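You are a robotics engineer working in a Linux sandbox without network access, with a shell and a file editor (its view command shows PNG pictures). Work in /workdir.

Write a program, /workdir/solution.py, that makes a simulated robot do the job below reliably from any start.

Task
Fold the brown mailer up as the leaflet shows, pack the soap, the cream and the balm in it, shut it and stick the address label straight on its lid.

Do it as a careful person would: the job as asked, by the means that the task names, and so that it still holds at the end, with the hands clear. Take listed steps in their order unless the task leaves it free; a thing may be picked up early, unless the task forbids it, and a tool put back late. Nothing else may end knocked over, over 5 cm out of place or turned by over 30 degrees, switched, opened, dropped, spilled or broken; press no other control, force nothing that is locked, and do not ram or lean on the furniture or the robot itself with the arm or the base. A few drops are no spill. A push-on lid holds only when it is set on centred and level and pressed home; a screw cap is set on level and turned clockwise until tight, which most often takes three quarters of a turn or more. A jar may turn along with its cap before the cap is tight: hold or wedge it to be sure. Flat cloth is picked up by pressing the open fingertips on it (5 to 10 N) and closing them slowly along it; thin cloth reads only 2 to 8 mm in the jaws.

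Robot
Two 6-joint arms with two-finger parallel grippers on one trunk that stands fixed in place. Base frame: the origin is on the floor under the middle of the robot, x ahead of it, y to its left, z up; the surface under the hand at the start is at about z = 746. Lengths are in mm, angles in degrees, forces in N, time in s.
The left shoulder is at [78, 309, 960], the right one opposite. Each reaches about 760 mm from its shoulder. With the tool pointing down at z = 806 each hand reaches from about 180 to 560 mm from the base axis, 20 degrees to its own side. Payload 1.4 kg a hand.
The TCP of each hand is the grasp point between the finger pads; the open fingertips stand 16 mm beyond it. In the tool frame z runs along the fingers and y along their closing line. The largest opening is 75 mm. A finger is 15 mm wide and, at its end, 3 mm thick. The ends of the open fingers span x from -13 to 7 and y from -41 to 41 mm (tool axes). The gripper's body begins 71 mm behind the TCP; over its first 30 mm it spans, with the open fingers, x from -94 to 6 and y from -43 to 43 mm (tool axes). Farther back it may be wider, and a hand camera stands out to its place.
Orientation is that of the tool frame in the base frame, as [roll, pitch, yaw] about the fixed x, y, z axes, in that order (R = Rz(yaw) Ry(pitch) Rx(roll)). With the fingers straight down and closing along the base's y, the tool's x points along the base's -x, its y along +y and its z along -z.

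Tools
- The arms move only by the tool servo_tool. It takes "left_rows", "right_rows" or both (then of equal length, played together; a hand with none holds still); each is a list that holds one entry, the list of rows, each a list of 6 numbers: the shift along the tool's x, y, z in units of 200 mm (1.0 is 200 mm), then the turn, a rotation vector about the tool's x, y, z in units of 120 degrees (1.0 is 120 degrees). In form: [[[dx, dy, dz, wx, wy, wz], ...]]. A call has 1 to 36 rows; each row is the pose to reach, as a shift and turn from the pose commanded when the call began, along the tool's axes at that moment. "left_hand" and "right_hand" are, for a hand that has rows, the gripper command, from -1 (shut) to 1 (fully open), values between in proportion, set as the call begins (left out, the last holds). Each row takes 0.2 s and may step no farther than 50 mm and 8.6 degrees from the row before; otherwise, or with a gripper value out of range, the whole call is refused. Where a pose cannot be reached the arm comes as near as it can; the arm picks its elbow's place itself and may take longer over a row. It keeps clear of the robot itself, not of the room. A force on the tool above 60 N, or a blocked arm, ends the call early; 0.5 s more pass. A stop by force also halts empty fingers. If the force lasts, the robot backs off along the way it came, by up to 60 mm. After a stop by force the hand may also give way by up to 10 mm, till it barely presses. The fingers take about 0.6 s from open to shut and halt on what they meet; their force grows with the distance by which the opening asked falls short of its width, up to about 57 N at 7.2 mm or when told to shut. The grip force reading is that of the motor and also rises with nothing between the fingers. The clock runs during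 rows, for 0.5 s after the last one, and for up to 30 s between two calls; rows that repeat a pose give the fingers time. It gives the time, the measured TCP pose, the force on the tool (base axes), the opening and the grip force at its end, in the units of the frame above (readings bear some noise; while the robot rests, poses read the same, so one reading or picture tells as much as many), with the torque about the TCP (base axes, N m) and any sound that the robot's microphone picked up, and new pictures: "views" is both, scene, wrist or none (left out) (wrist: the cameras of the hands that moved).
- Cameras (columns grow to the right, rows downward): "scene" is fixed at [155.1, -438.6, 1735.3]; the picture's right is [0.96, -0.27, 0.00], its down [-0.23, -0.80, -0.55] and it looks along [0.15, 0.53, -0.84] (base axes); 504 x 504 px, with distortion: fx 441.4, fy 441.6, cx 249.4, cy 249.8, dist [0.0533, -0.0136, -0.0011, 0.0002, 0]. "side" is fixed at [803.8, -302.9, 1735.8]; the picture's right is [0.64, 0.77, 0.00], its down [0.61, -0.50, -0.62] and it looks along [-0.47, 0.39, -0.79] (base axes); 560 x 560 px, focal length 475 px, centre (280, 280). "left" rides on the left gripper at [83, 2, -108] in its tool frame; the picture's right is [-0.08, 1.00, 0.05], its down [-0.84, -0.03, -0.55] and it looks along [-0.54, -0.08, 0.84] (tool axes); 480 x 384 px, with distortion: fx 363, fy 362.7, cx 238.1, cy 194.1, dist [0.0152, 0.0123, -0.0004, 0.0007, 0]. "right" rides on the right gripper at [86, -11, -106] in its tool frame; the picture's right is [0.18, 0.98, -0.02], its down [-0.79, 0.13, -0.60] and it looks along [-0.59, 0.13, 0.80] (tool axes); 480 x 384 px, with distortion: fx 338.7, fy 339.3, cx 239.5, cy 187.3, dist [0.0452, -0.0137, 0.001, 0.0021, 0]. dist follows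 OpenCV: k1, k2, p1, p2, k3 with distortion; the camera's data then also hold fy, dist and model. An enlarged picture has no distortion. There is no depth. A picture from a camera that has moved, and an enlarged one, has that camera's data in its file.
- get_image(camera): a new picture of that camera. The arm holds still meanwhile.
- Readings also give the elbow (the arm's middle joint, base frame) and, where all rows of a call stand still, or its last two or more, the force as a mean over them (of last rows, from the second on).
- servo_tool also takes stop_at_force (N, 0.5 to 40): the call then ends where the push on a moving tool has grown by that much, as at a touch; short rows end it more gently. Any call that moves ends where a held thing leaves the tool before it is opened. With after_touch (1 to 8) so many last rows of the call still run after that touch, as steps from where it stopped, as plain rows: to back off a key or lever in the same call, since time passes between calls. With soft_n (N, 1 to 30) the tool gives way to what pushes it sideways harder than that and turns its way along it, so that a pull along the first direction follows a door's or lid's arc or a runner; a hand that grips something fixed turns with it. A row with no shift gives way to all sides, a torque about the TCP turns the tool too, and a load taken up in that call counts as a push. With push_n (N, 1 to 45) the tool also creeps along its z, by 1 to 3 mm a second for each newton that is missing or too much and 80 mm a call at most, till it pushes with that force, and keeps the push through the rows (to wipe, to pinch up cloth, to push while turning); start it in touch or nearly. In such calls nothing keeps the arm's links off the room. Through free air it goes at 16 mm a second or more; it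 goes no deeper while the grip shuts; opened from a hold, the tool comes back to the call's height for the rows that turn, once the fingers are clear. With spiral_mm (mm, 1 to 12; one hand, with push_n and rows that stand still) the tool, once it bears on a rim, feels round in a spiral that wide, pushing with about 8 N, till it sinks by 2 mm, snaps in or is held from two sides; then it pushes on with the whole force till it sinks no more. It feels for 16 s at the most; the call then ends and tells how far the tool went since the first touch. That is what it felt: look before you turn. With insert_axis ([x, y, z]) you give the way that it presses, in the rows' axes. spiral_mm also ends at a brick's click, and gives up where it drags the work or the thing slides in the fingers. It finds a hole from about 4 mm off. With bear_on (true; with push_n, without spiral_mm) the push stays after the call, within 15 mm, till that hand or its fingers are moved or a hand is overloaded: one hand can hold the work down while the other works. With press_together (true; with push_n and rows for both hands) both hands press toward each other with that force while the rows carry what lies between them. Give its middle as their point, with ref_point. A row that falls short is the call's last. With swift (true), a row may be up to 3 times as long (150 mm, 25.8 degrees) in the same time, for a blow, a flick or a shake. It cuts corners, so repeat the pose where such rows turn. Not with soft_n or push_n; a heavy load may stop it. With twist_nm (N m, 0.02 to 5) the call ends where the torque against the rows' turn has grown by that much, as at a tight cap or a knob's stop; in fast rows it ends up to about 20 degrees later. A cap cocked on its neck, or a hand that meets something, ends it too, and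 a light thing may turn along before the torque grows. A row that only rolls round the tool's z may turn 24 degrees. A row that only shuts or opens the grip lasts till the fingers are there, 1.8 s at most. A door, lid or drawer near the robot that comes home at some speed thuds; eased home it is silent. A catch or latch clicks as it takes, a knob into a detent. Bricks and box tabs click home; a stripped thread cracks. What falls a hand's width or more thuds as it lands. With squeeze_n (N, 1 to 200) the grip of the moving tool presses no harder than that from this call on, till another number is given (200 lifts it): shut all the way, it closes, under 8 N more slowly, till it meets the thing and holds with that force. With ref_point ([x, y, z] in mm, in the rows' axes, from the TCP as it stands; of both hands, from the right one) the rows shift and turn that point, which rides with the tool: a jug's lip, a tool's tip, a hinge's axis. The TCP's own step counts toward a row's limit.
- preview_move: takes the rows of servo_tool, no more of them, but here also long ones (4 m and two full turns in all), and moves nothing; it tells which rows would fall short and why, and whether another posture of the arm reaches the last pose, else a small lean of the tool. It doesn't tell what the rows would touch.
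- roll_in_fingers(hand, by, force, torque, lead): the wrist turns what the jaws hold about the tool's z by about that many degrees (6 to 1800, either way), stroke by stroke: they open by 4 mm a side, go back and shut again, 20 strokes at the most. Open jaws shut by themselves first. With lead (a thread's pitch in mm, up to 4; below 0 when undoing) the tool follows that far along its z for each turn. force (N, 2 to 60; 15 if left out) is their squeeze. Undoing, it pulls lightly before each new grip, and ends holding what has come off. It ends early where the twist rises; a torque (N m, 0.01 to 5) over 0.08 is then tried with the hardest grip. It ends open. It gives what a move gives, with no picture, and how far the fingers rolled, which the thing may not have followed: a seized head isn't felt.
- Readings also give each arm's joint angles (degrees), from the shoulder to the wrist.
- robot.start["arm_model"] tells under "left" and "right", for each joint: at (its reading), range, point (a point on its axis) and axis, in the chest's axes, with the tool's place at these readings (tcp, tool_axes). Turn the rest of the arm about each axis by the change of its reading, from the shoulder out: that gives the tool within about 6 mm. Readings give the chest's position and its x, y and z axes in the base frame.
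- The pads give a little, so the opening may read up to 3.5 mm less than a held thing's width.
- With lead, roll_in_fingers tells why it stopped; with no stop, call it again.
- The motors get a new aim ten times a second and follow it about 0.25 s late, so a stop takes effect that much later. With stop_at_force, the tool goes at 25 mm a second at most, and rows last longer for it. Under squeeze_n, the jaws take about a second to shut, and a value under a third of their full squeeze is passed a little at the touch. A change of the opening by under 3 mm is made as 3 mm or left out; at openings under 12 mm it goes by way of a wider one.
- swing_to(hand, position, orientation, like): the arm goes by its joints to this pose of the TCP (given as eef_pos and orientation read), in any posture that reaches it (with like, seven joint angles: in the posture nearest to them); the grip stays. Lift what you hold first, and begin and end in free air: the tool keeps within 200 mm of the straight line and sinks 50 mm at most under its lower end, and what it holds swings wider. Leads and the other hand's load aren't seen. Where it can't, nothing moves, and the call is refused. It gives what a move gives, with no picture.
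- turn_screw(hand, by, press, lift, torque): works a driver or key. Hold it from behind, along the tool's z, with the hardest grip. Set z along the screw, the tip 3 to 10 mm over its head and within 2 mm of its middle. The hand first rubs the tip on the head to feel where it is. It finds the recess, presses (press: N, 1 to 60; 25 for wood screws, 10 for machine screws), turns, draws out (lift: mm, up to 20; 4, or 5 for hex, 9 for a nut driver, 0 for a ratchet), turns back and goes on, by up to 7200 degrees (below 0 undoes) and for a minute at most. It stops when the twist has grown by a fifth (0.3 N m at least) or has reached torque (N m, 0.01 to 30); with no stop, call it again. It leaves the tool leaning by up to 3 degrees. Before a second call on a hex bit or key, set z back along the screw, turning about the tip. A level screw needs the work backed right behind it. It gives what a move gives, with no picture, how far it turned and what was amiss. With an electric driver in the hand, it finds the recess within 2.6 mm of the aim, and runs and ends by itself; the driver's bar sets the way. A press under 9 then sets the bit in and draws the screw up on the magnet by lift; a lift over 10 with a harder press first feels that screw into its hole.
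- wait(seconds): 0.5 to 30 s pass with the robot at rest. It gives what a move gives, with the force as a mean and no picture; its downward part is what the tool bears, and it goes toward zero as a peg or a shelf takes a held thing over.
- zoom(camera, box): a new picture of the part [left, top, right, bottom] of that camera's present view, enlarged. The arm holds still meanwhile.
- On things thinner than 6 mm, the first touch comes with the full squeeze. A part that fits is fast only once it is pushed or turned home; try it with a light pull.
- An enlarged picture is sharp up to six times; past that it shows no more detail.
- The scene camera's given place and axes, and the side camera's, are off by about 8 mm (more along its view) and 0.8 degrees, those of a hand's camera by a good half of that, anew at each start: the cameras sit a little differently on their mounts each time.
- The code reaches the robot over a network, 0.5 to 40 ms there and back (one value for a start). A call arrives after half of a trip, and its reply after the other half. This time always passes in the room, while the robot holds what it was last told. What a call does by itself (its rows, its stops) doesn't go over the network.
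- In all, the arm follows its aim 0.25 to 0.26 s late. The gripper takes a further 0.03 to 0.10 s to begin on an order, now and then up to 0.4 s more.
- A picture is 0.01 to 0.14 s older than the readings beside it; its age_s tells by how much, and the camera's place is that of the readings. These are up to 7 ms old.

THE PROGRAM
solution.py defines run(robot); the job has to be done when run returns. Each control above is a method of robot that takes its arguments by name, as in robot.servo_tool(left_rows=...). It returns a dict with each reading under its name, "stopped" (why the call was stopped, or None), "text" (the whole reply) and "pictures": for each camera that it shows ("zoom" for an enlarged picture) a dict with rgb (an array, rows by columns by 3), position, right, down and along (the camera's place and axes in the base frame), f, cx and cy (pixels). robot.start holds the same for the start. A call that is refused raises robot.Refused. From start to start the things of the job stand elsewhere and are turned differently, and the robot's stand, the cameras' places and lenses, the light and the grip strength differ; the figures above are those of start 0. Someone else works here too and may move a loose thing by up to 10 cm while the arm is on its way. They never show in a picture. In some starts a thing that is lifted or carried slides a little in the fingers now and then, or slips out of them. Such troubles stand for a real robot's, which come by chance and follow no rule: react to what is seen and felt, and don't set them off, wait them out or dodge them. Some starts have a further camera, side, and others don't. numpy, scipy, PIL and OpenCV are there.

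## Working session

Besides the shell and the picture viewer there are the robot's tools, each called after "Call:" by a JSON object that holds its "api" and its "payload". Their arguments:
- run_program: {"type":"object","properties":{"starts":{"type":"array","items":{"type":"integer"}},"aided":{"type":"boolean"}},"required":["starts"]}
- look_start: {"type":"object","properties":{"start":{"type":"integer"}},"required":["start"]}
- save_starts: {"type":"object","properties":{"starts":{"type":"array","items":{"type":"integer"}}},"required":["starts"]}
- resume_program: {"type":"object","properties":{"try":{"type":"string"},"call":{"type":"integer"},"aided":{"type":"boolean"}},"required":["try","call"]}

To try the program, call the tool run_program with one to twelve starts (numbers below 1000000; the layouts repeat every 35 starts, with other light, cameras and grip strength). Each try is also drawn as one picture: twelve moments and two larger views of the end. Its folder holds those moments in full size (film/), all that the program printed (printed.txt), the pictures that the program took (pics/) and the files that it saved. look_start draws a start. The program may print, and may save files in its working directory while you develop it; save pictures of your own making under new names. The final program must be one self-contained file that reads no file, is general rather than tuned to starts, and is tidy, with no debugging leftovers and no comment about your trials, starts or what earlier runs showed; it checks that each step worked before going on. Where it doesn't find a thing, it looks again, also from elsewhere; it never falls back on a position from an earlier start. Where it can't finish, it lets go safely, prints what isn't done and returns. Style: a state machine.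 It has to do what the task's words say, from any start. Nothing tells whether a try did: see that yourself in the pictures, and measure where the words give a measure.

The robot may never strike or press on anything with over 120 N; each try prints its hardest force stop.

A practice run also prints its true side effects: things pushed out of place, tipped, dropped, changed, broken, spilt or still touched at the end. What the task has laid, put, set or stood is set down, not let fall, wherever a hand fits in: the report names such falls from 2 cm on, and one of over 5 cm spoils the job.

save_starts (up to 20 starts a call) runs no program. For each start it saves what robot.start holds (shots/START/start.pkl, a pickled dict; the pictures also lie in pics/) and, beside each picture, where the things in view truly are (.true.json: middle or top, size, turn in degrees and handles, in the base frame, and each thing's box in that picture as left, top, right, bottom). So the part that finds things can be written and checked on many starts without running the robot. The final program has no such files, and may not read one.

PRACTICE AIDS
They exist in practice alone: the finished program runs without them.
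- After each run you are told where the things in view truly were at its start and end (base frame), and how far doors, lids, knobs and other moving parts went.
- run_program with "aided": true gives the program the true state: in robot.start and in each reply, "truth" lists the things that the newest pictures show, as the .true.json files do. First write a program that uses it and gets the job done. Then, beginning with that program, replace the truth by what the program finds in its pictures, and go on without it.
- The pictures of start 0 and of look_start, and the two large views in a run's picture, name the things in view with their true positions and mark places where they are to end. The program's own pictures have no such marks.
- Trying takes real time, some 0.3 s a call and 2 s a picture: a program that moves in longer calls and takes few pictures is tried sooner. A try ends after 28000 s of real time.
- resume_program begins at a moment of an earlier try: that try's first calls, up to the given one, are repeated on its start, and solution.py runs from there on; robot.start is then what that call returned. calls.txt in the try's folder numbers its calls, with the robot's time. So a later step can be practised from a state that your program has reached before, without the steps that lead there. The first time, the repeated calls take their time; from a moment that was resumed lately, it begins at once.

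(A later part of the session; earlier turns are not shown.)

View /workdir/view/a.png

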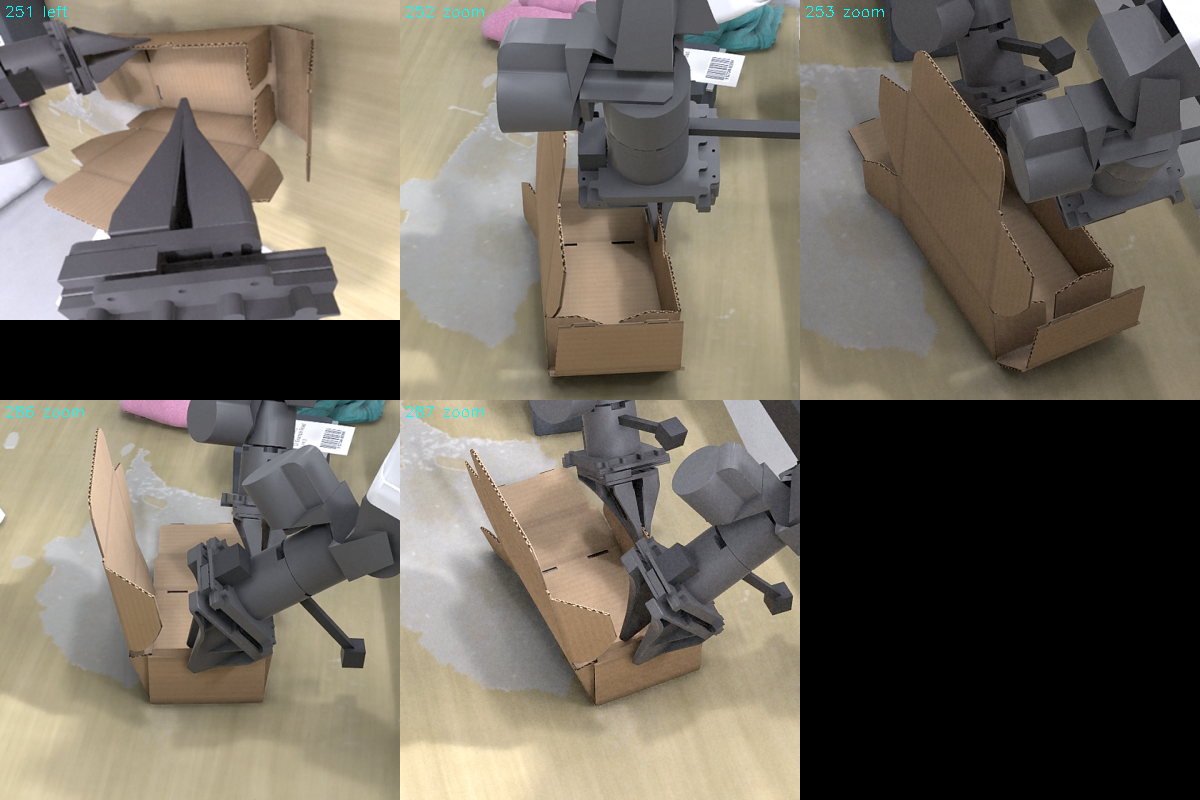

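```bash
cd /workdir && cat tools/ctx.py; sed -n 1,75p src/d_plan.py; ls runs/098_start230 | tr '\n' ' '; for d in runs/093* runs/098* runs/089*; do python3 - $d <<'EOF'
import sys,re
d=sys.argv[1]; cur={}; o=[]
for l in open(d+'/notes.txt'):
    if '] over ' in l:
        b=dict(cur)
    for k,v in re.findall(r'(?<![a-zA-Z])((?:[LR]back |[LR]front |[LR]lid )?[A-Za-z]+)=(-?\d+)',l): cur[k]=v
    if '] over ' in l:
        s=l.split('] over ')[1][0].upper()
        o.append('%s back %s>%s lid %s>%s wing %s>%s err %s'%(s,b.get('back'),cur.get('back'),b.get('lid'),cur.get('lid'),b.get(s+'lid wing'),cur.get(s+'lid wing'),re.sub(' +',' ',re.search(r'err (\[.*?\])',l)[1])))
print(d[-3:],' | '.join(o))
EOF
done
```

```text
"""ctx(ck) -> namespace of the dev build and a revived job (no robot)"""
import sys,glob,pickle,zlib,base64
def ctx(ck,cls='Mover',extra=''):
    s='\n'.join(l for f in sorted(glob.glob('/workdir/src/[a-z]_*.py')) for l in open(f).read().split('\n') if not l.endswith('# DEV'))
    g={'__name__':'sol'}; exec(compile(s+'\n'+extra,'all.py','exec'),g); open('/tmp/all.py','w').write(s)
    g['CHECKPOINT']=base64.b64encode(zlib.compress(open('/workdir/runs/'+ck,'rb').read()))
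    return g,g['revive'](g[cls],None)
from c_rig import *  # DEV


# ---------------------------------------------------------------- room to move

def hand_spheres(opening):
    """Spheres (x, y, z, radius) in tool axes that fill the gripper and its camera."""
    spheres = []
    for z in (14.5, 11.5, 8.5, 5.5, 2, -2, -7, -13, -21, -31, -42, -53):
        r = np.interp(z, FINGER_Z, FINGER_HALF) / 2
        back = np.interp(z, (-53, -46, -33, 16), (-95, -73, -53, -6))
        for x in np.linspace(6.5 - r, back + 1.3 * r, 2 + int((6.5 - back) / (8 + 2 * r))):
            spheres += [(x, s * (opening / 2 + r), z, r + 0.5) for s in (1, -1)]
    reach = max(39, opening / 2 + 24) - 11
    spheres += [(x, y, -74, 14) for x in np.linspace(-4, -85, 4) for y in np.linspace(-reach, reach, 4)]
    spheres += [(-44, 0, z, 30) for z in (-105, -135)] + [(-80, 0, -98, 17), (84, 0, -120, 21)]
    spheres += [(x, 0, -120, 9) for x in (-5, 15, 35, 55)]
    return np.array(spheres, float)


LINK_BLEND = np.array([np.eye(5)[i] * (1 - s) + np.eye(5)[i + 1] * s for i in (0, 1) for s in np.arange(0, 1, 0.2)]
                      + list(np.eye(5)[2:]))
LINK_RADII = vec(48, 38, 38, 38, 48, 52, 42, 38, 38, 38, 44, 40, 48)


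def body_spheres(arm, poses, opening=0.0, loaded=False):
    """Centres (pose, sphere, 3) and radii of the whole arm at these tool poses, and its joints' margins."""
    poses = np.asarray(poses)
    q, joints = arm.posture(poses)
    hand = np.vstack([hand_spheres(opening), *arm.load * loaded])
    centres = hand[:, :3] @ np.swapaxes(poses[..., :3, :3], -1, -2) + poses[..., None, :3, 3]
    return np.concatenate([centres, LINK_BLEND @ joints], -2), np.r_[hand[:, 3], LINK_RADII], arm.chain.margin(q)


Block = namedtuple("Block", "place half")


def box_distance(points, place, half):
    d = np.abs(apply(inv(place), points)) - half
    return np.linalg.norm(np.maximum(d, 0), axis=-1) + np.minimum(d.max(-1), 0)


def plate_gap(arm, q, opening, push=np.zeros(3)):
    """Room left before the robot would refuse these postures as too near its own mounting plate."""
    tools = arm.chain.links(q + arm.lead(q, push))[0]
    hand = hand_spheres(opening)
    hand = np.vstack([hand[hand[:, 3] > 6], (-44, 0, -175, 38)])
    centres = hand[:, :3] @ np.swapaxes(tools[..., :3, :3], -1, -2) + tools[..., None, :3, 3]
    plate = frame(p=arm.chain.points[0] * vec(1, 0, 1) - 80 * EZ)
    return (box_distance(centres, plate, vec(126, 430, 36)) - hand[:, 3]).min(-1)


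def sphere_gap(a, ra, b, rb):
    """Least gap between two sets of spheres; leading axes broadcast."""
    a, b = a.astype(np.float32), b.astype(np.float32)
    d = a @ np.swapaxes(-2 * b, -1, -2)
    d += (a * a).sum(-1)[..., :, None]
    d += (b * b).sum(-1)[..., None, :]
    np.sqrt(np.maximum(d, 0, out=d), out=d)
    d -= (ra[:, None] + rb).astype(np.float32)
    return d.min((-1, -2))


def card_distance(points, place, angles, skip=()):
    """Distance of points from the mailer's panels."""
    best = np.full(points.shape[:-1], 90.0)
    for name, t in folded(angles).items():
        if name not in skip:
            p = apply(inv(place @ t), points)
            above = np.maximum(np.abs(p[..., 2] - MID) - MID, 0)
            near = above < best
            beside = PANELS[name].outside(p[near][:, :2])
            best[near] = np.minimum(best[near], np.where(above[near] > 0, np.hypot(above[near], np.maximum(beside, 0)),
                                                         np.maximum(beside, -6)))
    return best
calls.txt ck_0.pkl ck_116.pkl ck_150.pkl ck_165.pkl ck_186.pkl ck_205.pkl ck_213.pkl ck_221.pkl ck_243.pkl ck_299.pkl ck_328.pkl ck_348.pkl ck_369.pkl ck_389.pkl ck_75.pkl film film.png log.pkl notes.txt pics printed.txt rgb.bin solution.py 208 L back 86>86 lid 1>1 wing 2>2 err [-6.3 5.9 -8.4] | R back 88>88 lid 1>1 wing None>None err [-5.5 -4.2 -7.3] | L back 91>91 lid 92>92 wing 97>97 err [-1.7 0.1 -1.8]
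209 
210 L back 88>83 lid 1>1 wing 9>9 err [-9.2 6.2 -9. ] | R back 86>86 lid 1>1 wing None>None err [-5.2 -4. -6.2] | L back 90>90 lid 91>91 wing 94>94 err [ 0.2 1. -0.2]
211 L back 89>89 lid 2>2 wing None>None err [-6.6 4.2 -7.7] | R back 88>88 lid 0>0 wing None>None err [-1.4 -3.3 -3. ] | L back 91>91 lid 92>92 wing 96>96 err [ 1.7 -2.4 -4.4]
212 L back 88>88 lid 2>2 wing 7>7 err [-11.4 8. -13.5] | R back 88>88 lid 2>2 wing None>None err [-13.7 -5.7 -12.4] | L back 91>91 lid 92>92 wing 96>96 err [-2.1 -0.8 -0.6]
213 
214 L back 88>88 lid 0>0 wing 2>2 err [ -9.4 6.5 -10.6] | R back 88>88 lid 0>0 wing None>None err [-7.5 -5.5 -8. ] | L back 90>90 lid 92>92 wing 93>93 err [-3.1 0. -0.3]
215 L back 88>88 lid 0>0 wing 2>2 err [ -8. 7.7 -10.6] | R back 88>88 lid 0>0 wing None>None err [-6.6 -4.3 -7.3] | L back 90>90 lid 91>91 wing 93>93 err [-3. -1.7 -3.6]
216 L back 87>87 lid 2>2 wing 2>2 err [-4. 5.7 -7. ] | R back 87>87 lid 2>2 wing None>None err [-9.2 -4.7 -8.7] | L back 91>91 lid 92>92 wing 97>97 err [-2.1 -0.5 -3.6]
217 L back 88>86 lid 2>2 wing 2>2 err [-10.4 6. -10.3] | R back 88>88 lid 2>2 wing None>None err [-11.5 -7.5 -14.3] | L back 90>90 lid 92>92 wing 94>94 err [-2.3 -0.7 -5.4]
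218 L back 87>87 lid 1>1 wing 1>1 err [-12.5 8. -12.8] | R back 87>87 lid 1>1 wing None>None err [-13.5 -8. -12.8] | L back 91>91 lid 92>92 wing 97>97 err [-0.6 -1.3 -0.6]
219 L back 88>88 lid 5>5 wing 5>5 err [-11.3 9.3 -12.2] | R back 88>88 lid 5>5 wing None>None err [-16.3 -7.7 -13.9] | L back 91>91 lid 92>92 wing 93>93 err [-1.9 -0.6 -1.8]
220 L back 87>87 lid 3>3 wing 3>3 err [-15. 7.5 -12.9] | R back 87>87 lid 3>3 wing None>None err [ -9.8 -7.3 -12.4] | L back 91>91 lid 92>92 wing 93>93 err [-1.3 0.5 -2.7]
221 L back 89>86 lid 0>0 wing 9>9 err [-7.6 4.3 -4.6] | R back 88>88 lid 0>0 wing None>None err [-4.7 -2.9 -6.2]
222 L back 88>88 lid 2>2 wing 2>2 err [-6.5 5.4 -8.9] | R back 88>88 lid 2>2 wing None>None err [-6.7 -3.7 -8.6] | L back 91>91 lid 92>92 wing 97>97 err [-3. 0.4 -3.2]
223 L back 88>88 lid 2>2 wing 1>1 err [ -8.3 7. -11.8] | R back 88>88 lid 2>2 wing None>None err [-10.5 -4.8 -9.9] | L back 91>91 lid 91>91 wing 97>97 err [ 2. -2.1 -1.3]
224 L back 88>88 lid 0>0 wing 2>2 err [-7.9 4.4 -8.2] | R back 87>87 lid 0>0 wing None>None err [-10.7 -5.7 -11.5] | L back 91>91 lid 92>92 wing 96>96 err [ 1.1 0.2 -1.1]
225 L back 88>88 lid 2>2 wing 2>2 err [-2.9 2.5 -4.5] | R back 88>88 lid 2>2 wing None>None err [-7.1 -2.9 -7.8] | L back 91>91 lid 92>92 wing 96>96 err [-0.7 -0.6 -1.6]
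226 L back 89>89 lid 1>1 wing 2>2 err [-4. 2.7 -5.1] | R back 87>87 lid 1>1 wing None>None err [-5.3 -2.9 -6.4] | L back 91>91 lid 92>92 wing 94>94 err [-1.3 -0.8 -1. ]
227 L back 89>89 lid 2>2 wing 2>2 err [ -9.3 6.6 -12.1] | R back 89>89 lid 2>2 wing None>None err [-13.4 -5.9 -14.9] | L back 90>90 lid 92>92 wing 95>95 err [-3.2 -0.6 -1.8]
228 L back 88>88 lid 0>0 wing 2>2 err [ -7.6 7.2 -10.7] | R back 88>88 lid 0>0 wing None>None err [-11.3 -6.5 -11.9] | L back 91>91 lid 92>92 wing 91>91 err [-2.3 1.7 -2.9]
229 L back 85>85 lid 1>1 wing 3>3 err [-2.4 -0.2 -2.1] | R back 88>88 lid 1>1 wing None>None err [-11.8 -6.5 -14.3] | L back 91>91 lid 92>92 wing 93>93 err [-0.3 4.1 -5.1]
230 L back 89>67 lid 9>9 wing 5>52 err [-7.7 2.6 -6.3]
231 L back 88>88 lid 1>1 wing 6>6 err [-8.2 6.8 -9.9] | R back 88>88 lid 1>1 wing None>None err [ -7.9 -5.8 -10.6] | L back 90>90 lid 92>92 wing 96>96 err [ 1.6 -0.6 -0.8]
196 L back 89>89 lid 2>2 wing 5>5 err [-10.9 7.5 -11.8] | R back 87>87 lid 2>2 wing None>None err [-10.9 -6.1 -11.7]
197 L back 86>84 lid 5>5 wing None>None err [-6.9 2.5 -8.3] | L back 86>85 lid 5>5 wing None>None err [0.5 4. 1. ] | R back 88>88 lid 5>5 wing None>None err [-7.3 -5.9 -8.6]
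198 L back 88>84 lid 1>1 wing 2>2 err [-8.9 3.9 -8. ] | R back 87>87 lid 1>1 wing None>None err [ -9.1 -6.9 -12. ] | L back 90>90 lid 92>92 wing 90>90 err [ 0.8 -0.1 -3.5]
200 L back 87>87 lid 1>1 wing 9>9 err [-10.9 5.1 -12.7] | R back 87>87 lid 1>1 wing None>None err [-5.2 -4.2 -8.1]
201 L back 89>89 lid 0>0 wing 2>2 err [-5. 4.4 -6.1] | R back 87>87 lid 0>0 wing None>None err [-4.8 -4.7 -6.2]
202 L back 86>86 lid 6>6 wing 7>7 err [-11.8 6.8 -12.1] | R back 88>88 lid 6>6 wing None>None err [-14.3 -8.6 -13.7]
204 L back 89>89 lid 2>2 wing 6>6 err [-11.5 8.2 -11.3] | R back 87>87 lid 2>2 wing None>None err [-13.2 -6.3 -12.8] | L back 91>91 lid 92>92 wing 90>90 err [-0.3 0.2 -1.4]
206 L back 90>90 lid 2>2 wing 7>7 err [-11.5 6. -4.7] | R back 88>88 lid 2>2 wing None>None err [-12.3 -8.9 -15. ] | L back 90>90 lid 92>92 wing 88>88 err [-0.8 -1. -0.4]
207 L back 89>89 lid 1>1 wing None>None err [-12.6 8.1 -14.1] | R back 89>89 lid 1>1 wing None>None err [-13.6 -6.6 -13.8] | L back 91>91 lid 92>92 wing 88>88 err [ 0. -0.1 -1.8] | L back 91>91 lid 92>92 wing 88>88 err [-0.3 -0.1 -1.3]Traceback (most recent call last):
  File "<stdin>", line 3, in <module>
FileNotFoundError: [Errno 2] No such file or directory: 'runs/089_start199/notes.txt'
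Traceback (most recent call last):
  File "<stdin>", line 3, in <module>
FileNotFoundError: [Errno 2] No such file or directory: 'runs/089_start203/notes.txt'
Traceback (most recent call last):
  File "<stdin>", line 3, in <module>
FileNotFoundError: [Errno 2] No such file or directory: 'runs/089_start205/notes.txt'
```

```bash
cd /workdir && export OMP_NUM_THREADS=1; cat > /tmp/w1.py <<'EOF'
import sys; sys.path.insert(0,'/workdir/tools')
from ctx import ctx
g,job=ctx('098_start230/ck_243.pkl','Job'); globals().update(g)
job.place=placed(405,72,0); self=job; hand='left'
s,wide=1,62
crease = self.rim("bottom", (28, s * WIDTH), s * 90)
def over(lean, outer, roll, tilt, off=0.0):
    tip = on_flap(outer, roll, 38) + polar(off + 1, outer + roll - 90) + polar(wide, -tilt)
    less = np.interp(outer + roll, (80, 200), (lean - 22, 0))
    return shifted(fork(crease, s, wide, tilt, s * (less - lean), *tip), -1.2 * less * self.place[:3, 0])
def astride(lean, opening, height, tilt):
    return fork(crease, s, opening, tilt, -s * lean, MID, height)
outer,roll=40,38
steep = np.clip(112 - outer - roll, 20, 50)
steps = [(outer, roll, steep, 10), ((outer + 85) / 2, roll + 8, steep)]
steps += [k for k in ((86, 55, 22), (92, 80, 20)) if k[1] > roll + 8] + [(92, 108, 15)]
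P=[(over(48,*k),wide) for k in steps]+[(astride(48,o,h,t),o) for o,h,t in ((52, 38, 6), (36, 30, 2), (20, 24, 0))]
for back,lid,wing in ((88,0,0),(88,5,5),(89,9,5)):
  A=job.shape({'back':back,'lid':lid,'left wing':wing}); out=[]
  for (a,o),(b,_) in zip(P,P[1:]):
    for k in (0,.5):
        p=blend(a,b,k); c,r,_=body_spheres(job.arms[hand],p,o)
        d=card_distance(c,job.place,A,[n for n in PANELS if n not in('left wing','lid','tuck')])-r
        i=d.argmin(); out.append(d[i])
        if lid==9: print(apply(inv(job.place)@p,TIP), 'nearest',apply(inv(job.place),c[i]),r[i], 'tool',apply(inv(p),c[i]),round(d[i],1), job.arms[hand].posture(p)[0], plate_gap(job.arms[hand],job.arms[hand].posture(p)[0],o))
  print(back,lid,wing,np.array(out))
print(job.angles)
EOF
python3 /tmp/w1.py
```

```text
Traceback (most recent call last):
  File "/tmp/w1.py", line 3, in <module>
    g,job=ctx('098_start230/ck_243.pkl','Job'); globals().update(g)
          ~~~^^^^^^^^^^^^^^^^^^^^^^^^^^^^^^^^^
  File "/workdir/tools/ctx.py", line 7, in ctx
    return g,g['revive'](g[cls],None)
             ~~~~~~~~~~~^^^^^^^^^^^^^
  File "all.py", line 3297, in revive
    DEV['calls'], d = min((pickle.loads(zlib.decompress(base64.b64decode(c))) for c in CHECKPOINT.split()),
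                      ~~~^^^^^^^^^^^^^^^^^^^^^^^^^^^^^^^^^^^^^^^^^^^^^^^^^^^^^^^^^^^^^^^^^^^^^^^^^^^^^^^^^^
  File "all.py", line 3298, in <lambda>
    key=lambda c: sum(np.abs(a[1]['q'] - np.array(robot.start[h + '_joint angles'])[JOINTS]).sum() for h, a in c[1]['rig'][1]['arms'].items()))
                  ~~~^^^^^^^^^^^^^^^^^^^^^^^^^^^^^^^^^^^^^^^^^^^^^^^^^^^^^^^^^^^^^^^^^^^^^^^^^^^^^^^^^^^^^^^^^^^^^^^^^^^^^^^^^^^^^^^^^^^^^^^^^
  File "all.py", line 3298, in <genexpr>
    key=lambda c: sum(np.abs(a[1]['q'] - np.array(robot.start[h + '_joint angles'])[JOINTS]).sum() for h, a in c[1]['rig'][1]['arms'].items()))
                                                  ^^^^^^^^^^^
AttributeError: 'NoneType' object has no attribute 'start'
```

```bash
cd /workdir && export OMP_NUM_THREADS=1; python3 - <<'EOF'
s=open('tools/ctx.py').read()
s=s.replace("return g,g['revive'](g[cls],None)","class R: start={h+'_joint angles':[0]*7 for h in ('left','right')}; Refused=KeyError\n    return g,g['revive'](g[cls],R)")
open('tools/ctx.py','w').write(s)
EOF
python3 /tmp/w1.py 2>&1 | cut -c1-200
```

```text
88 0 0 [38.  38.  35.1 30.  17.5 14.5 15.1 16.7 18.3 17.6 17.6 17.5 17.3 17.2]
88 5 5 [38.  35.9 24.6 20.9  9.3  4.4  5.1  7.3  9.7  6.1  7.6  7.7  8.6  8.5]
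[ -3.4 195.9  65.3] nearest [-239.6  256.6  456.1] 52.0 tool [  83.4 -168.6 -404.5] 38.0 [-12.6  19.1 126.2  17.   55.2  -1.7] 63.516835940649855
[  0.3 169.9  74.6] nearest [ 16.  167.1 134.9] 5.515853658536586 tool [-35. -36. -21.] 30.9 [ -7.9  15.  130.6   9.9  57.1   5.7] 63.318347725999146
[  3.9 144.   83.9] nearest [ 17.1 141.6 144.8] 5.515853658536586 tool [-35. -36. -21.] 16.8 [ -2.9  11.6 134.1   3.5  60.   12.9] 63.58151306132051
[  8.2 122.4  84.4] nearest [ 18.7 117.8 157.1] 7.589024390243903 tool [-41.9 -38.1 -31. ] 13.9 [  4.7   8.8 136.5  -1.2  70.1  17.7] 62.56503193921597
[ 12.4 100.8  85.1] nearest [ 37.4  99.6 196.2] 12.15 tool [-79.9 -42.6 -53. ] 5.2 [ 12.6   7.8 137.1  -3.9  81.   21.4] 61.90538995738193
[16.5 92.1 76. ] nearest [ 35.5  89.5 188.2] 12.15 tool [-79.9 -42.6 -53. ] -4.4 [ 15.4   9.3 139.7 -11.1  84.9  23.3] 60.63838674585182
[20.5 83.5 67. ] nearest [ 33.4  79.2 180. ] 12.15 tool [-79.9 -42.6 -53. ] -6.2 [ 18.2  11.6 142.  -18.4  89.   24.9] 61.87114740713159
[24.2 83.7 58.4] nearest [ 31.5  74.7 171.7] 12.15 tool [-79.9 -42.6 -53. ] -3.3 [ 20.   13.7 143.7 -24.2  93.2  24.3] 63.376321268704515
[27.8 83.9 49.9] nearest [ 29.6  70.  162.9] 12.15 tool [-79.9 -42.7 -53. ] -0.1 [ 21.8  16.4 145.1 -30.2  97.5  23.7] 65.27188804900706
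[27.9 78.9 45.4] nearest [ 29.7 140.1 141.4] 12.15 tool [-79.9  42.7 -53. ] -1.8 [ 24.9  17.7 143.2 -27.9 102.5  22.6] 65.27660981319693
[27.9 73.9 41. ] nearest [ 29.7 122.4 142. ] 12.15 tool [-79.9  37.7 -53. ] -0.4 [ 27.8  19.3 140.9 -25.5 107.4  21.7] 65.29511030704313
[27.9 77.9 36. ] nearest [ 29.7 122.8 138.6] 12.15 tool [-79.9  37.6 -53. ] 0.0 [ 28.1  20.4 140.8 -25.8 108.8  20.5] 65.24524947288623
[27.9 81.8 30.9] nearest [ 29.7 115.1 135.3] 12.15 tool [-79.9  29.7 -53. ] 1.1 [ 28.3  21.6 140.6 -26.2 110.2  19.4] 65.19777031712707
[27.9 85.8 27.6] nearest [ 29.7 117.3 132.6] 12.15 tool [-79.9  29.7 -53. ] 1.3 [ 28.1  22.2 140.8 -26.9 110.7  18.6] 65.15470507843409
89 9 5 [38.  30.9 16.8 13.9  5.2 -4.4 -6.2 -3.3 -0.1 -1.8 -0.4  0.   1.1  1.3]
{'bottom': 0.19618416443225523, 'front': 90.32208429028407, 'back': 78.74212138766357, 'lid': 8.57362253585229, 'tuck': -0.9721707468165174, 'left outer': 40.357297357024486, 'left top': 34.8059064276
```

```bash
cd /workdir && export OMP_NUM_THREADS=1; cat tools/ed.py; python3 - <<'EOF'
import sys; sys.path.insert(0,'tools')
from ed import *
sub('i_sides','''        crease = self.rim("bottom", (28, s * WIDTH), s * 90)
        outer, roll = self.angles[hand + " outer"], self.angles[hand + " top"] + self.angles[hand + " inner"]

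        def over(lean, outer, roll, tilt, off=0.0):''','''        crease = self.rim("bottom", (28, s * WIDTH), s * 90)
        outer, roll = self.angles[hand + " outer"], self.angles[hand + " top"] + self.angles[hand + " inner"]

        def forward(pose, way):
            return shifted(pose, -way * self.place[:3, 0])

        def over(lean, outer, roll, tilt, off=0.0):''')
sub('i_sides','''            return shifted(fork(crease, s, wide, tilt, s * (less - lean), *tip), -1.2 * less * self.place[:3, 0])''','''            return forward(fork(crease, s, wide, tilt, s * (less - lean), *tip), 1.2 * less)''')
sub('i_sides','''        lean, = self.choose(hand, [(b / 50, (b,)) for b in (44, 48)],
                            [(lambda b: over(b, *steps[0]), self.angles, wide),
                             (lambda b: over(b, *steps[-1]), self.angles, wide),
                             (lambda b: astride(b, 12, 25, 0), self.angles, 30)],
                            skip=[n for n in PANELS if n.startswith(hand) and "wing" not in n])
''','''        # Under a lid that leans in, the hand works nearer the front, or it would catch on the wing.
        lean, way = self.choose(hand, [(b / 50 + w / 20, (b, w)) for b in (44, 48) for w in range(0, 19, 3)],
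                                [(lambda b, w, k=k: forward(over(b, *k), w), self.angles, wide) for k in steps]
                                + [(lambda b, w: forward(astride(b, 12, 25, 0), w), self.angles, 30)],
                                skip=[n for n in PANELS if n.startswith(hand) and "wing" not in n])
        crease = forward(crease, way)
''')
EOF
grep -h "choose" runs/09[38]*/notes.txt | grep "(4[48],) \[[^ ]* *[^ ]* *[^ ]*\]" | awk '{print $3,$4,$5,$6,$7,$8,$9,$10}' | grep "\[.* .* .*\]" | sort | uniq -c | sort -k3,3 -k4,4| head -50 | tr '\n' ';' | sed 's/  */ /g; s/choose //g'
echo; tools/nn 098_start221 'CHECKPOINT wing right' 45 200
```

```text
def sub(f,a,b,n=1):
    f=f if '/' in f else '/workdir/src/'+f+'.py'
    s=open(f).read(); assert a in s,(f,a); open(f,'w').write(s.replace(a,b) if n==0 else s.replace(a,b,n))
def between(f,a,b,new):
    f=f if '/' in f else '/workdir/src/'+f+'.py'
    s=open(f).read(); i=s.index(a); j=s.index(b,i) if b else len(s); open(f,'w').write(s[:i]+new+s[j:])
 1 left (44,) [0. 0.1 0.2] ; 1 left (44,) [0. 0.2 0.2] ; 1 left (44,) [0. 0.5 0.6] ; 1 left (44,) [0. 0.7 0.8] ; 1 left (44,) [1.1 0.9 1.6] ; 2 left (44,) [1.1 0.8 1.5] ; 1 left (48,) [0. 0. 0.2] ; 1 left (48,) [0. 0. 0.] ; 1 left (48,) [0. 0.1 0.3] ; 1 left (48,) [0. 0.1 0.4] ; 1 left (48,) [0. 0.2 0.2] ; 1 left (48,) [0. 0.2 0.3] ; 1 left (48,) [0. 0.3 0.3] ; 1 left (48,) [0. 0.8 0.7] ; 2 left (48,) [0. 0.1 0.1] ; 2 left (48,) [0.9 0.6 1.4] ; 4 left (48,) [0. 0. 0.1] ; 4 left (48,) [0. 0.1 0.2] ; 3 right (44,) [0. 0.4 0.5] ; 1 right (48,) [0. 0. 0.1] ; 1 right (48,) [0. 0. 0.2] ; 1 right (48,) [0. 0.1 0.1] ; 1 right (48,) [0. 0.2 0.3] ; 1 right (48,) [0. 0.4 0.4] ; 2 right (48,) [0. 0.1 0.3] ; 11 right (48,) [0. 0.1 0.2] ;
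391 == wing right back=90
393 took l at [-12.1 95.4 41.5] err [0.3 0.4 -1.] F [0.7 -0.1 0.2] w 8.8 
404 look [1.6 0.8 -0.1] 86%/3 1s
406 wing gripped r at [54. -112.6 130.5] err [0.1 0.1 -1.] F [1.3 -0.8 0.3] w 2.0 box[386, 16, 752] yaw-1
407 wing turned r at [28.7 -85.3 131.] err [0.6 -0.9 0.4] F [-2.1 -4.1 0.1] w 2.0 Rlid wing=95
411 wing free r at [0.3 -124.4 164.3] err [-0.8 0.3 2.4] F [0.9 0.9 -2.8] w 26.0 Rlid wing=53
415 look [-0.2 0.3 -0.2] 86%/3 Rwing 52(21) 1s
415 q[17 28 109 16 33 -53] margin 31 plate 200 table 92 mate 107 tuck 1 boxes [40, 161, 188, 72, 53, 409]
417 guide [-0.1 -0.3 0.3] r at [37.7 -86.4 124.3] err [-0.9 0.3 1.4] F [-4.6 -1.2 1.] w 38.0 Rlid wing=100
418 guide [-0.6 0.9 -0.5] r at [43.4 -78.1 124.7] err [4.8 -6.4 1.8] F [-1. -3.6 0.8] w 38.0 Rlid wing=108 box[388, 18, 753] yaw0 tilt1 lid=-1
419 guide [-1.2 0.5 -0.] r at [41.3 -57.1 123.7] err [2.7 -0.4 0.8] F [-1.9 -1. 0.3] w 38.0 Rlid wing=132 box[389, 18, 753] yaw1 tilt1 lid=1
420 wing pinched r at [50.2 -54.3 125.7] err [1. 2.4 2.4] F [-0.7 -0.8 -0.3] w 11.5 Rlid wing=166 box[388, 19, 752] yaw0
422 wing free r at [39.6 -116.3 123.3] err [1. 0.4 0.5] F [-3.5 1.7 0.3] w 38.2 Rlid wing=96
426 look [1.7 2.6 0.7] 82%/3 Rwing 94(16) 1s
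426 == tuck 
428 tuck gripped r at [49.4 -55.5 203.5] err [-0.7 -0.5 -0.2] F [0.2 -0.9 0.4] w 2.0 tuck flap=-2
429 tuck turned r at [48.3 -56.3 183.] err [-0.7 -1.3 2.8] F [-1.3 -3.3 5.3] w 2.0 lid=-6 tuck flap=82
433 tuck free r at [-1.2 -101.1 219.1] err [0.3 -0.2 1.3] F [1.9 1.4 0.4] w 26.0 tuck flap=45
442 look [-0.3 2.4 0.3] 80%/3 tuck 44(61) 2s
442 == lid box[387, 21, 752] yaw0 lid=1
443 q[45 7 137 -11 130 35] margin 38 plate 34 table 95 mate 359 tuck -7 boxes [33, 505, 312, 351, 331, 254]
443 FAILURE the left hand has no room for its move ['state_lid', 'shut_lid', 'hold_lid', 'choose']
449 == lid 
453 look [-1.1 -0.4 0.1] 86%/3 2s
453 q[45 7 139 -13 129 33] margin 36 plate 34 table 92 mate 360 tuck -3 boxes [33, 507, 312, 352, 332, 253]
455 wing gripped l at [19.1 84.7 107.1] err [-0.7 0.8 -0.9] F [-0.8 -0. -0.1] w 2.0 Llid wing=94
458 swing 52 1 extra [0. 0. 0.] lag [-3.3 0.3 3.3] nudge 0.0 w 62.5 box[387, 22, 752] yaw0 tuck flap=51
459 swing 64 1 extra [-0.3 0. 0.3] lag [-11.5 0.6 8.2] nudge 0.0 w 62.2 
460 swing 77 1 extra [-1.5 0.1 1.1] lag [-20.4 -0.6 12.9] nudge 0.0 w 62.2 
461 swing 88 1 extra [-3. 0. 2.2] lag [-24.6 -2.8 18.3] nudge 0.0 w 58.0 
462 swing 97 1 extra [-3. -0.2 3.] lag [-30.6 -2.5 19.4] nudge 0.0 w 51.5 
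463 swing 104 1 extra [-3. -0.5 3.] lag [-31.8 -4.4 19.8] nudge 0.0 w 44.2 
464 swing 106 1 extra [-3. -0.9 3.] lag [-32.1 -5.3 21.2] nudge 0.0 w 44.2 
466 wing free l at [-23.7 80.5 133.4] err [-2.1 2. -2.4] F [0.1 0.3 0.] w 26.0 box[388, 22, 752] yaw-1 lid=21 tuck flap=35
469 look [0.8 0.5 -0.8] 82%/3 lid 22(47) tuck 33(4) 2s
469 glance True lid=21 tuck flap=35
473 swing 104 8 extra [-3. -1.5 3.] lag [26.8 14.3 -17.3] nudge 0.0 w 44.5 box[370, 16, 752] yaw-4 lid=39
474 swing 104 16 extra [-0.3 -0. 0.7] lag [14.1 8.8 -9.8] nudge 0.0 w 44.5 box[358, 19, 752] yaw-3 lid=32
475 swing 105 24 extra [1.1 0.8 -0.4] lag [5.5 2.2 -4.2] nudge 0.0 w 44.5 box[350, 23, 752] yaw0
476 swing 107 32 extra [1.6 1.1 -0.8] lag [1.1 -0. 5.8] nudge 0.0 w 44.5 lid=34
479 look [-7. 0.9 -0.5] 15%/3 UNSOUND lid 26(99) tuck 109(99) WRONG lid 26/34 WRONG tuck 109/36 OFF [30.6 -0.7 -0.8] 0s
479 glance False lid=34 tuck flap=36
480 planted l at [61.3 1.8 -4.1] err [-2.8 1.8 -5.9] F [4.3 0. 12.1] w 0.0 box[349, 23, 752] yaw0
481 swing 109 40 extra [1.7 1.1 -0.] lag [-0.4 -2.6 8.9] nudge 0.0 w 44.2 lid=43
482 swing 111 48 extra [1.7 0.8 0.9] lag [-0.5 -4.1 6.9] nudge 0.0 w 44.5 box[348, 23, 752] yaw0 lid=56
```

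```bash
cd /workdir && export OMP_NUM_THREADS=1; for d in runs/093* runs/098*; do echo -n "${d: -3} "; awk '/CHECKPOINT lid/{f=1; match($0,/box\[[^]]*\]/); printf "%s ", substr($0,RSTART,RLENGTH)} f&&/choose/{sub(/.*choose/,""); printf "%s", $0} f&&/swing 106/{sub(/.*lag/,"lag"); sub(/nudge.*TRUE/,""); printf " %s", $0; exit}' $d/notes.txt | sed 's/  */ /g'; echo; done
cat > /tmp/w2.py <<'EOF'
import sys; sys.path.insert(0,'/workdir/tools')
from ctx import ctx
g,job=ctx('098_start221/ck_442.pkl','Job'); globals().update(g)
self=job; print(job.place[:2,3],heading_of(job.place),{k:round(v) for k,v in job.angles.items() if 'wing' in k or k in('lid','back','tuck')}, job.arms['left'].chain.points[0])
for x in (380,395,410,425,440,455):
  for y in (15,55):
    job.place=placed(x,y,0); job.angles.update({'left wing':94,'lid':1,'tuck':44,'back':90})
    hand='left'; wing='left wing'
    at=lambda lean,away=0.: backed(self.on_wing(hand, lean, self.angles[wing], 44, 37), away)
    L=list(range(54,87,2))
    S=np.max([job.strain(hand,[at(b,k) for b in L],job.shape({'tuck':114}),26,[wing]) for k in (0,50)],0)
    b=L[np.argmin(S**2+np.array(L)/200)]
    first, last = (44, 1, CURL[0][1], 14), (*SWING[-1], GAP)
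    R=list(range(0,56,5))
    SR=np.max([job.strain('right',[job.astride('right',r,*k) for r in R],job.shape({"tuck": k[0], "lid": k[1]}),k[2],["tuck", "lid", "front"],False) for k in (first,last)],0)
    r=R[np.argmin(SR**2+np.array(R)/150)]
    c,ra,_=body_spheres(job.arms['left'],at(b),3)
    def mg(r): return min(sphere_gap(*body_spheres(job.arms['right'],job.astride('right',r,t,1,o),o)[:2],c,ra) for t,o in CURL)
    print(x,y,'hold',b,round(S.min(),2),why(job,hand,at(b),job.shape({'tuck':114}),26,[wing]).split('boxes')[0],'| right',r,SR[[1,3,5,7,9,11]],'gap',round(mg(r)),[round(mg(k)) for k in (5,15,25,35,45,55)])
EOF
python3 /tmp/w2.py
```

```text
208 box[411, 20, 742] right (40,) [0. 0.] left (78,) [0.4 0.1] lag [ 2.8 1. -0.4] 
209 
210 box[407, 8, 747] right (40,) [0. 0.] left (80,) [0.2 0. ] lag [-2.3 0.2 2.8] tuck flap=105
211 box[404, 13, 761] right (45,) [0. 0.] left (82,) [0.2 0.4] lag [ 2.8 0.7 -2.8] tuck flap=113
212 box[416, 15, 744] right (40,) [0. 0.] left (80,) [0.3 0.1] lag [2.7 0.7 3.8] tuck flap=110
213 
214  right (45,) [0. 0.] left (78,) [0.2 0.2] lag [ 1.2 -1.4 -1.8] tuck flap=108
215  right (40,) [0. 0.] left (78,) [0.2 0.1] lag [1.3 0.2 2.8] tuck flap=104
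216 box[399, 12, 745] right (40,) [0. 0.] left (78,) [0.4 0. ] lag [ 4.8 0.7 -0.1] tuck flap=114
217 box[431, 14, 744] right (40,) [0. 0.] left (80,) [0.2 0. ] lag [ 1.6 -1. 4.2] tuck flap=112
218  right (40,) [0. 0.] left (80,) [0.3 0. ] lag [-0.4 1. 3.2] box[429, 8, 744] yaw0 tilt0 tuck flap=110
219 box[418, 10, 741] right (40,) [0. 0.] left (76,) [0.4 0.1] lag [-5.7 0.7 1.5] 
220 box[403, 22, 751] right (40,) [0. 0.] left (56,) [1. 1.] lag [-42.2 -2.2 14.9] 
221 box[387, 21, 752] right (45,) [0. 0.] left (54,) [1.4 0.6]'] right (45,) [0. 0.] left (56,) [1.1 0.8] lag [-32.1 -5.3 21.2] 
222 box[417, 12, 748] right (40,) [0. 0.] left (80,) [0.3 0. ] lag [1.2 0.3 1.8] 
223 box[418, 11, 757] right (40,) [0. 0.] left (82,) [0.2 0.2] lag [-1.6 0.4 2.3] 
224 box[417, 18, 749] right (40,) [0. 0.] left (80,) [0.2 0. ] lag [-0.4 0.1 2.7] tuck flap=106
225  right (40,) [0.1 0. ] left (80,) [0.2 0. ] lag [-0.2 0.2 2.6] 
226 box[428, 16, 757] right (40,) [0. 0.] left (78,) [0.3 0. ] lag [0.4 0.6 2.5] 
227 box[420, 15, 758] right (40,) [0. 0.] left (80,) [0.2 0. ] lag [1. 1.1 2.5] tuck flap=109
228 box[423, 17, 750] right (40,) [0. 0.] left (76,) [0.2 0. ] lag [4.1 1.2 0. ] tuck flap=113
229 box[423, 23, 749] right (40,) [0. 0.] left (78,) [0.2 0. ] lag [2. 0.1 0.2] tuck flap=112
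230 
231  right (40,) [0. 0.] left (78,) [0.3 0. ] lag [-0.4 1. 2.8] 
[408.3  16.2] -0.6972870435355509 {'back': 89, 'lid': 2, 'tuck': 44, 'left wing': 96, 'right wing': 96} [ 60.1 300.1 919. ]
380 15 hold 54 1.18 q[ 49   3 141  -8 132  38] margin 34 plate 3 table 95 mate 112 tuck -5  | right 35 [10.9 10.9  4.3  0.1  0.   0. ] gap 15 [-16, -4, 8, 15, 21, 29]
380 55 hold 54 1.18 q[ 43  -4 149 -13 128  32] margin 26 plate 4 table 95 mate 156 tuck -5  | right 40 [10.9 10.9 10.9  0.4  0.   0. ] gap 18 [-16, -4, 8, 15, 21, 31]
395 15 hold 54 1.18 q[ 47   5 140 -10 130  36] margin 35 plate 19 table 95 mate 114 tuck -5  | right 40 [10.9 10.9 10.9  0.4  0.   0. ] gap 18 [-16, -4, 8, 15, 21, 30]
395 55 hold 54 1.18 q[ 41  -1 147 -15 126  30] margin 28 plate 19 table 95 mate 158 tuck -5  | right 40 [10.9 10.9 10.9  0.8  0.   0. ] gap 18 [-16, -4, 8, 15, 22, 32]
410 15 hold 54 1.18 q[ 45   7 138 -11 129  34] margin 37 plate 34 table 95 mate 117 tuck -5  | right 40 [10.9 10.9 10.9  0.8  0.   0. ] gap 18 [-16, -4, 8, 15, 21, 31]
410 55 hold 54 1.18 q[ 39   1 145 -16 125  28] margin 30 plate 34 table 95 mate 160 tuck -5  | right 45 [10.9 10.9 10.9 10.9  0.   0. ] gap 22 [-16, -4, 8, 15, 22, 33]
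425 15 hold 80 0.61 q[ 51  27 152 -77 145  13] margin 11 plate 37 table 24 mate 127 tuck 7  | right 45 [10.9 10.9 10.9 10.9  0.   0. ] gap 62 [30, 39, 49, 56, 62, 64]
425 55 hold 78 0.7 q[ 44  22 159 -78 138  12] margin 10 plate 43 table 30 mate 166 tuck 5  | right 45 [10.9 10.9 10.9 10.9  0.1  0. ] gap 59 [26, 36, 45, 53, 59, 62]
440 15 hold 78 0.27 q[ 48  25 149 -70 142  14] margin 18 plate 52 table 30 mate 123 tuck 5  | right 50 [10.9 10.9 10.9 10.9  0.3  0. ] gap 61 [26, 36, 45, 53, 59, 62]
440 55 hold 76 0.41 q[ 41  20 156 -71 135  13] margin 17 plate 58 table 35 mate 164 tuck 4  | right 50 [10.9 10.9 10.9 10.9 10.9  0. ] gap 58 [23, 33, 42, 50, 56, 60]
455 15 hold 78 0.27 q[ 46  26 147 -70 139  13] margin 18 plate 63 table 30 mate 123 tuck 5  | right 50 [10.9 10.9 10.9 10.9 10.9  0. ] gap 61 [26, 36, 45, 53, 59, 62]
455 55 hold 76 0.41 q[ 39  22 153 -71 133  12] margin 17 plate 68 table 35 mate 164 tuck 4  | right 55 [10.9 10.9 10.9 10.9 10.9  0. ] gap 60 [23, 33, 42, 50, 56, 60]
```

```bash
cd /workdir && export OMP_NUM_THREADS=1; cat > /tmp/w3.py <<'EOF'
import sys,glob,re; sys.path.insert(0,'/workdir/tools')
from ctx import ctx
for d in sorted(glob.glob('/workdir/runs/09[38]*')):
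    m=re.search(r'\[(\d+) \d+s\] == CHECKPOINT lid',open(d+'/notes.txt').read())
    if not m: continue
    g,job=ctx(d.split('/')[-1]+'/ck_%s.pkl'%m[1],'Job'); globals().update(g)
    grip=inv(job.place)@job.on_wing('left',80,95,44,37)
    X=range(380,451,10); P=[job.box_place(210,0,15,55,x) for x in X]
    s=job.strain('left',[p@grip for p in P],job.angles,26,PANELS,False)
    first=inv(job.place)@job.astride('right',45,44,1,62,14)
    r=job.strain('right',[p@first for p in P],job.angles,62,PANELS,False)
    print(d[-3:],round(job.place[0,3]),np.minimum(s,9),np.minimum(r,9)[3:], job.arms['left'].posture(job.place@grip)[0])
EOF
python3 /tmp/w3.py; tools/nn 098_start225 'CHECKPOINT peel' 30 260
```

```text
208 414 [0.8 0.8 0.8 0.7 0.7 0.7 0.6 0.6] [0.  0.  0.  0.  0.5] [ 49.7  31.7 150.2 -80.5 145.1  14.2]
210 409 [0. 0. 0. 0. 0. 0. 0. 0.] [0.  0.  0.  0.2 9. ] [ 50.2  27.  146.7 -66.9 143.7  13.1]
211 414 [0. 0. 0. 0. 0. 0. 0. 0.] [0.  0.  0.2 0.6 9. ] [ 52.2  23.6 149.  -68.  147.5  14.2]
212 410 [0.3 0.3 0.3 0.2 0.2 0.2 0.1 0. ] [0.  0.  0.  0.2 9. ] [ 47.6  33.3 144.9 -73.2 143.    5.9]
214 410 [0.3 0.3 0.3 0.3 0.3 0.3 0.3 0.2] [0.  0.  0.1 0.4 9. ] [ 51.1  28.3 149.  -74.4 145.5  16.1]
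215 411 [0.4 0.4 0.4 0.3 0.3 0.2 0.2 0.1] [0.  0.  0.  0.5 9. ] [ 46.8  32.1 145.  -74.3 140.4   9.6]
216 409 [0.5 0.5 0.5 0.5 0.5 0.4 0.4 0.3] [0.  0.  0.  0.3 9. ] [ 48.5  32.5 149.3 -77.9 140.1  11.5]
217 409 [0. 0. 0. 0. 0. 0. 0. 0.] [0. 0. 0. 0. 9.] [ 44.2  31.6 143.6 -67.9 138.1  15.9]
218 411 [0.2 0.2 0.2 0.1 0.1 0.1 0.  0. ] [0. 0. 0. 0. 9.] [ 45.1  32.5 144.3 -72.3 136.4  11.2]
219 413 [4.3 4.3 4.3 4.2 4.1 4.1 4.  0.9] [0.  0.  0.  0.  0.4] [ 49.6  37.7 147.1 -86.2 144.8   9.7]
220 408 [0.8 0.8 0.8 0.8 0.8 0.8 0.8 0.8] [0. 0. 0. 9. 9.] [ 51.7  28.9 153.  -82.1 146.   14.8]
221 408 [0.2 0.3 0.3 0.4 0.4 0.4 0.4 0.4] [0.  0.  0.2 0.5 9. ] [ 53.2  25.4 154.2 -76.5 147.5  14.3]
222 409 [0.2 0.1 0.1 0.1 0.  0.  0.  0. ] [0.  0.  0.  0.3 9. ] [ 45.8  32.4 144.6 -71.2 138.9  10. ]
223 408 [0. 0. 0. 0. 0. 0. 0. 0.] [0.  0.  0.2 9.  9. ] [ 43.2  29.4 145.7 -69.  134.1  17. ]
224 411 [0.3 0.3 0.3 0.3 0.2 0.2 0.2 0.1] [0.  0.  0.  0.2 9. ] [ 46.7  30.9 147.1 -73.8 140.5   9.6]
225 409 [0. 0. 0. 0. 0. 0. 0. 0.] [0.  0.  0.2 9.  9. ] [ 50.4  28.2 146.2 -69.5 144.1  10.6]
226 409 [0.5 0.5 0.5 0.4 0.4 0.4 0.3 0.3] [0.  0.  0.  0.2 9. ] [ 47.7  29.1 147.7 -76.7 142.3  12. ]
227 408 [0.1 0.1 0.1 0.  0.  0.  0.  0. ] [0.  0.  0.  0.4 9. ] [ 45.4  29.5 146.2 -71.1 137.9  10.9]
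228 414 [0.5 0.5 0.5 0.4 0.4 0.3 0.2 0.2] [0.  0.  0.  0.1 9. ] [ 44.3  34.1 145.6 -76.2 136.8  11.7]
229 411 [0.1 0.1 0.  0.  0.  0.  0.  0. ] [0. 0. 0. 9. 9.] [ 44.   32.6 144.3 -69.7 138.6  12.6]
231 408 [0.5 0.6 0.6 0.5 0.5 0.5 0.5 0.4] [0.  0.  0.  0.1 9. ] [ 49.5  29.8 149.9 -77.5 145.   14.3]
500 == peel 
502 found address label [460.3 -435.2] err [3.6 -0.4 0.3 0.7] [0. 0.]
502 label plan (1, 20) 50 55 0 0.44
504 label pinched r at [18.7 -445.8 90.8] err [-0.5 -1.4 1.3] F [-0.5 0.2 -0.] w 0.3 
505 == stick 
509 look [0.3 -0.4 0.1] 80%/3 WRONG Lwing 91/96 1s
511 over lid r at [-14.6 -0.6 173.1] err [-0.7 -0.6 -1.6] F [-1.7 -5.4 -0.7] w 0.3 
511 [420.0, 6.0, 896.0] -91.0 48 [856.0, 936.0]
513 held label (array([-20.2, 2.8, -0.9]), 0.35220236474222666)
515 touched r at [-0.9 -2.3 115.3] err [-1.2 0.4 0.8] F [0.1 -0.2 -0.8] w 0.3 
515 [438.0, 2.0, 840.0] -91.0 43 [803.0, 878.0]
516 laid r at [-21.2 -2.5 78.7] err [3.2 0.1 9.9] F [-0.2 -0.8 2.6] w 0.3 
516 [428.0, 2.0, 831.0] -92.0 2 [820.0, 841.0]
520 released r at [-49.2 -3.6 76.] err [0.5 -1. 3.] F [1.4 5.9 -1.6] w 20.3 
520 [425.0, 2.0, 822.0] -92.0 2 [820.0, 824.0]
527 label seen [18.8 -3.8 2.3 0. 0. -0.5] [425.0, 2.0, 822.0] -91.0 2 [820.0, 824.0]
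527 == rub 
542 look [-0.5 0.1 -0.1] 75%/3 WRONG Rwing 91/97 1s
544 label seen [19.8 -3.9 0.3 0. 0. -0.3] [425.0, 2.0, 821.0] -91.0 2 [818.0, 824.0]
544 label off [19.8 -3.9 0.3 0. 0. -0.3] [425.0, 2.0, 821.0] -91.0 2 [818.0, 824.0] [406.0, 5.0, 758.0] -91.0 0 [756.0, 759.0] lid=91
548 wall 1918 cpu 80 mem 488
```

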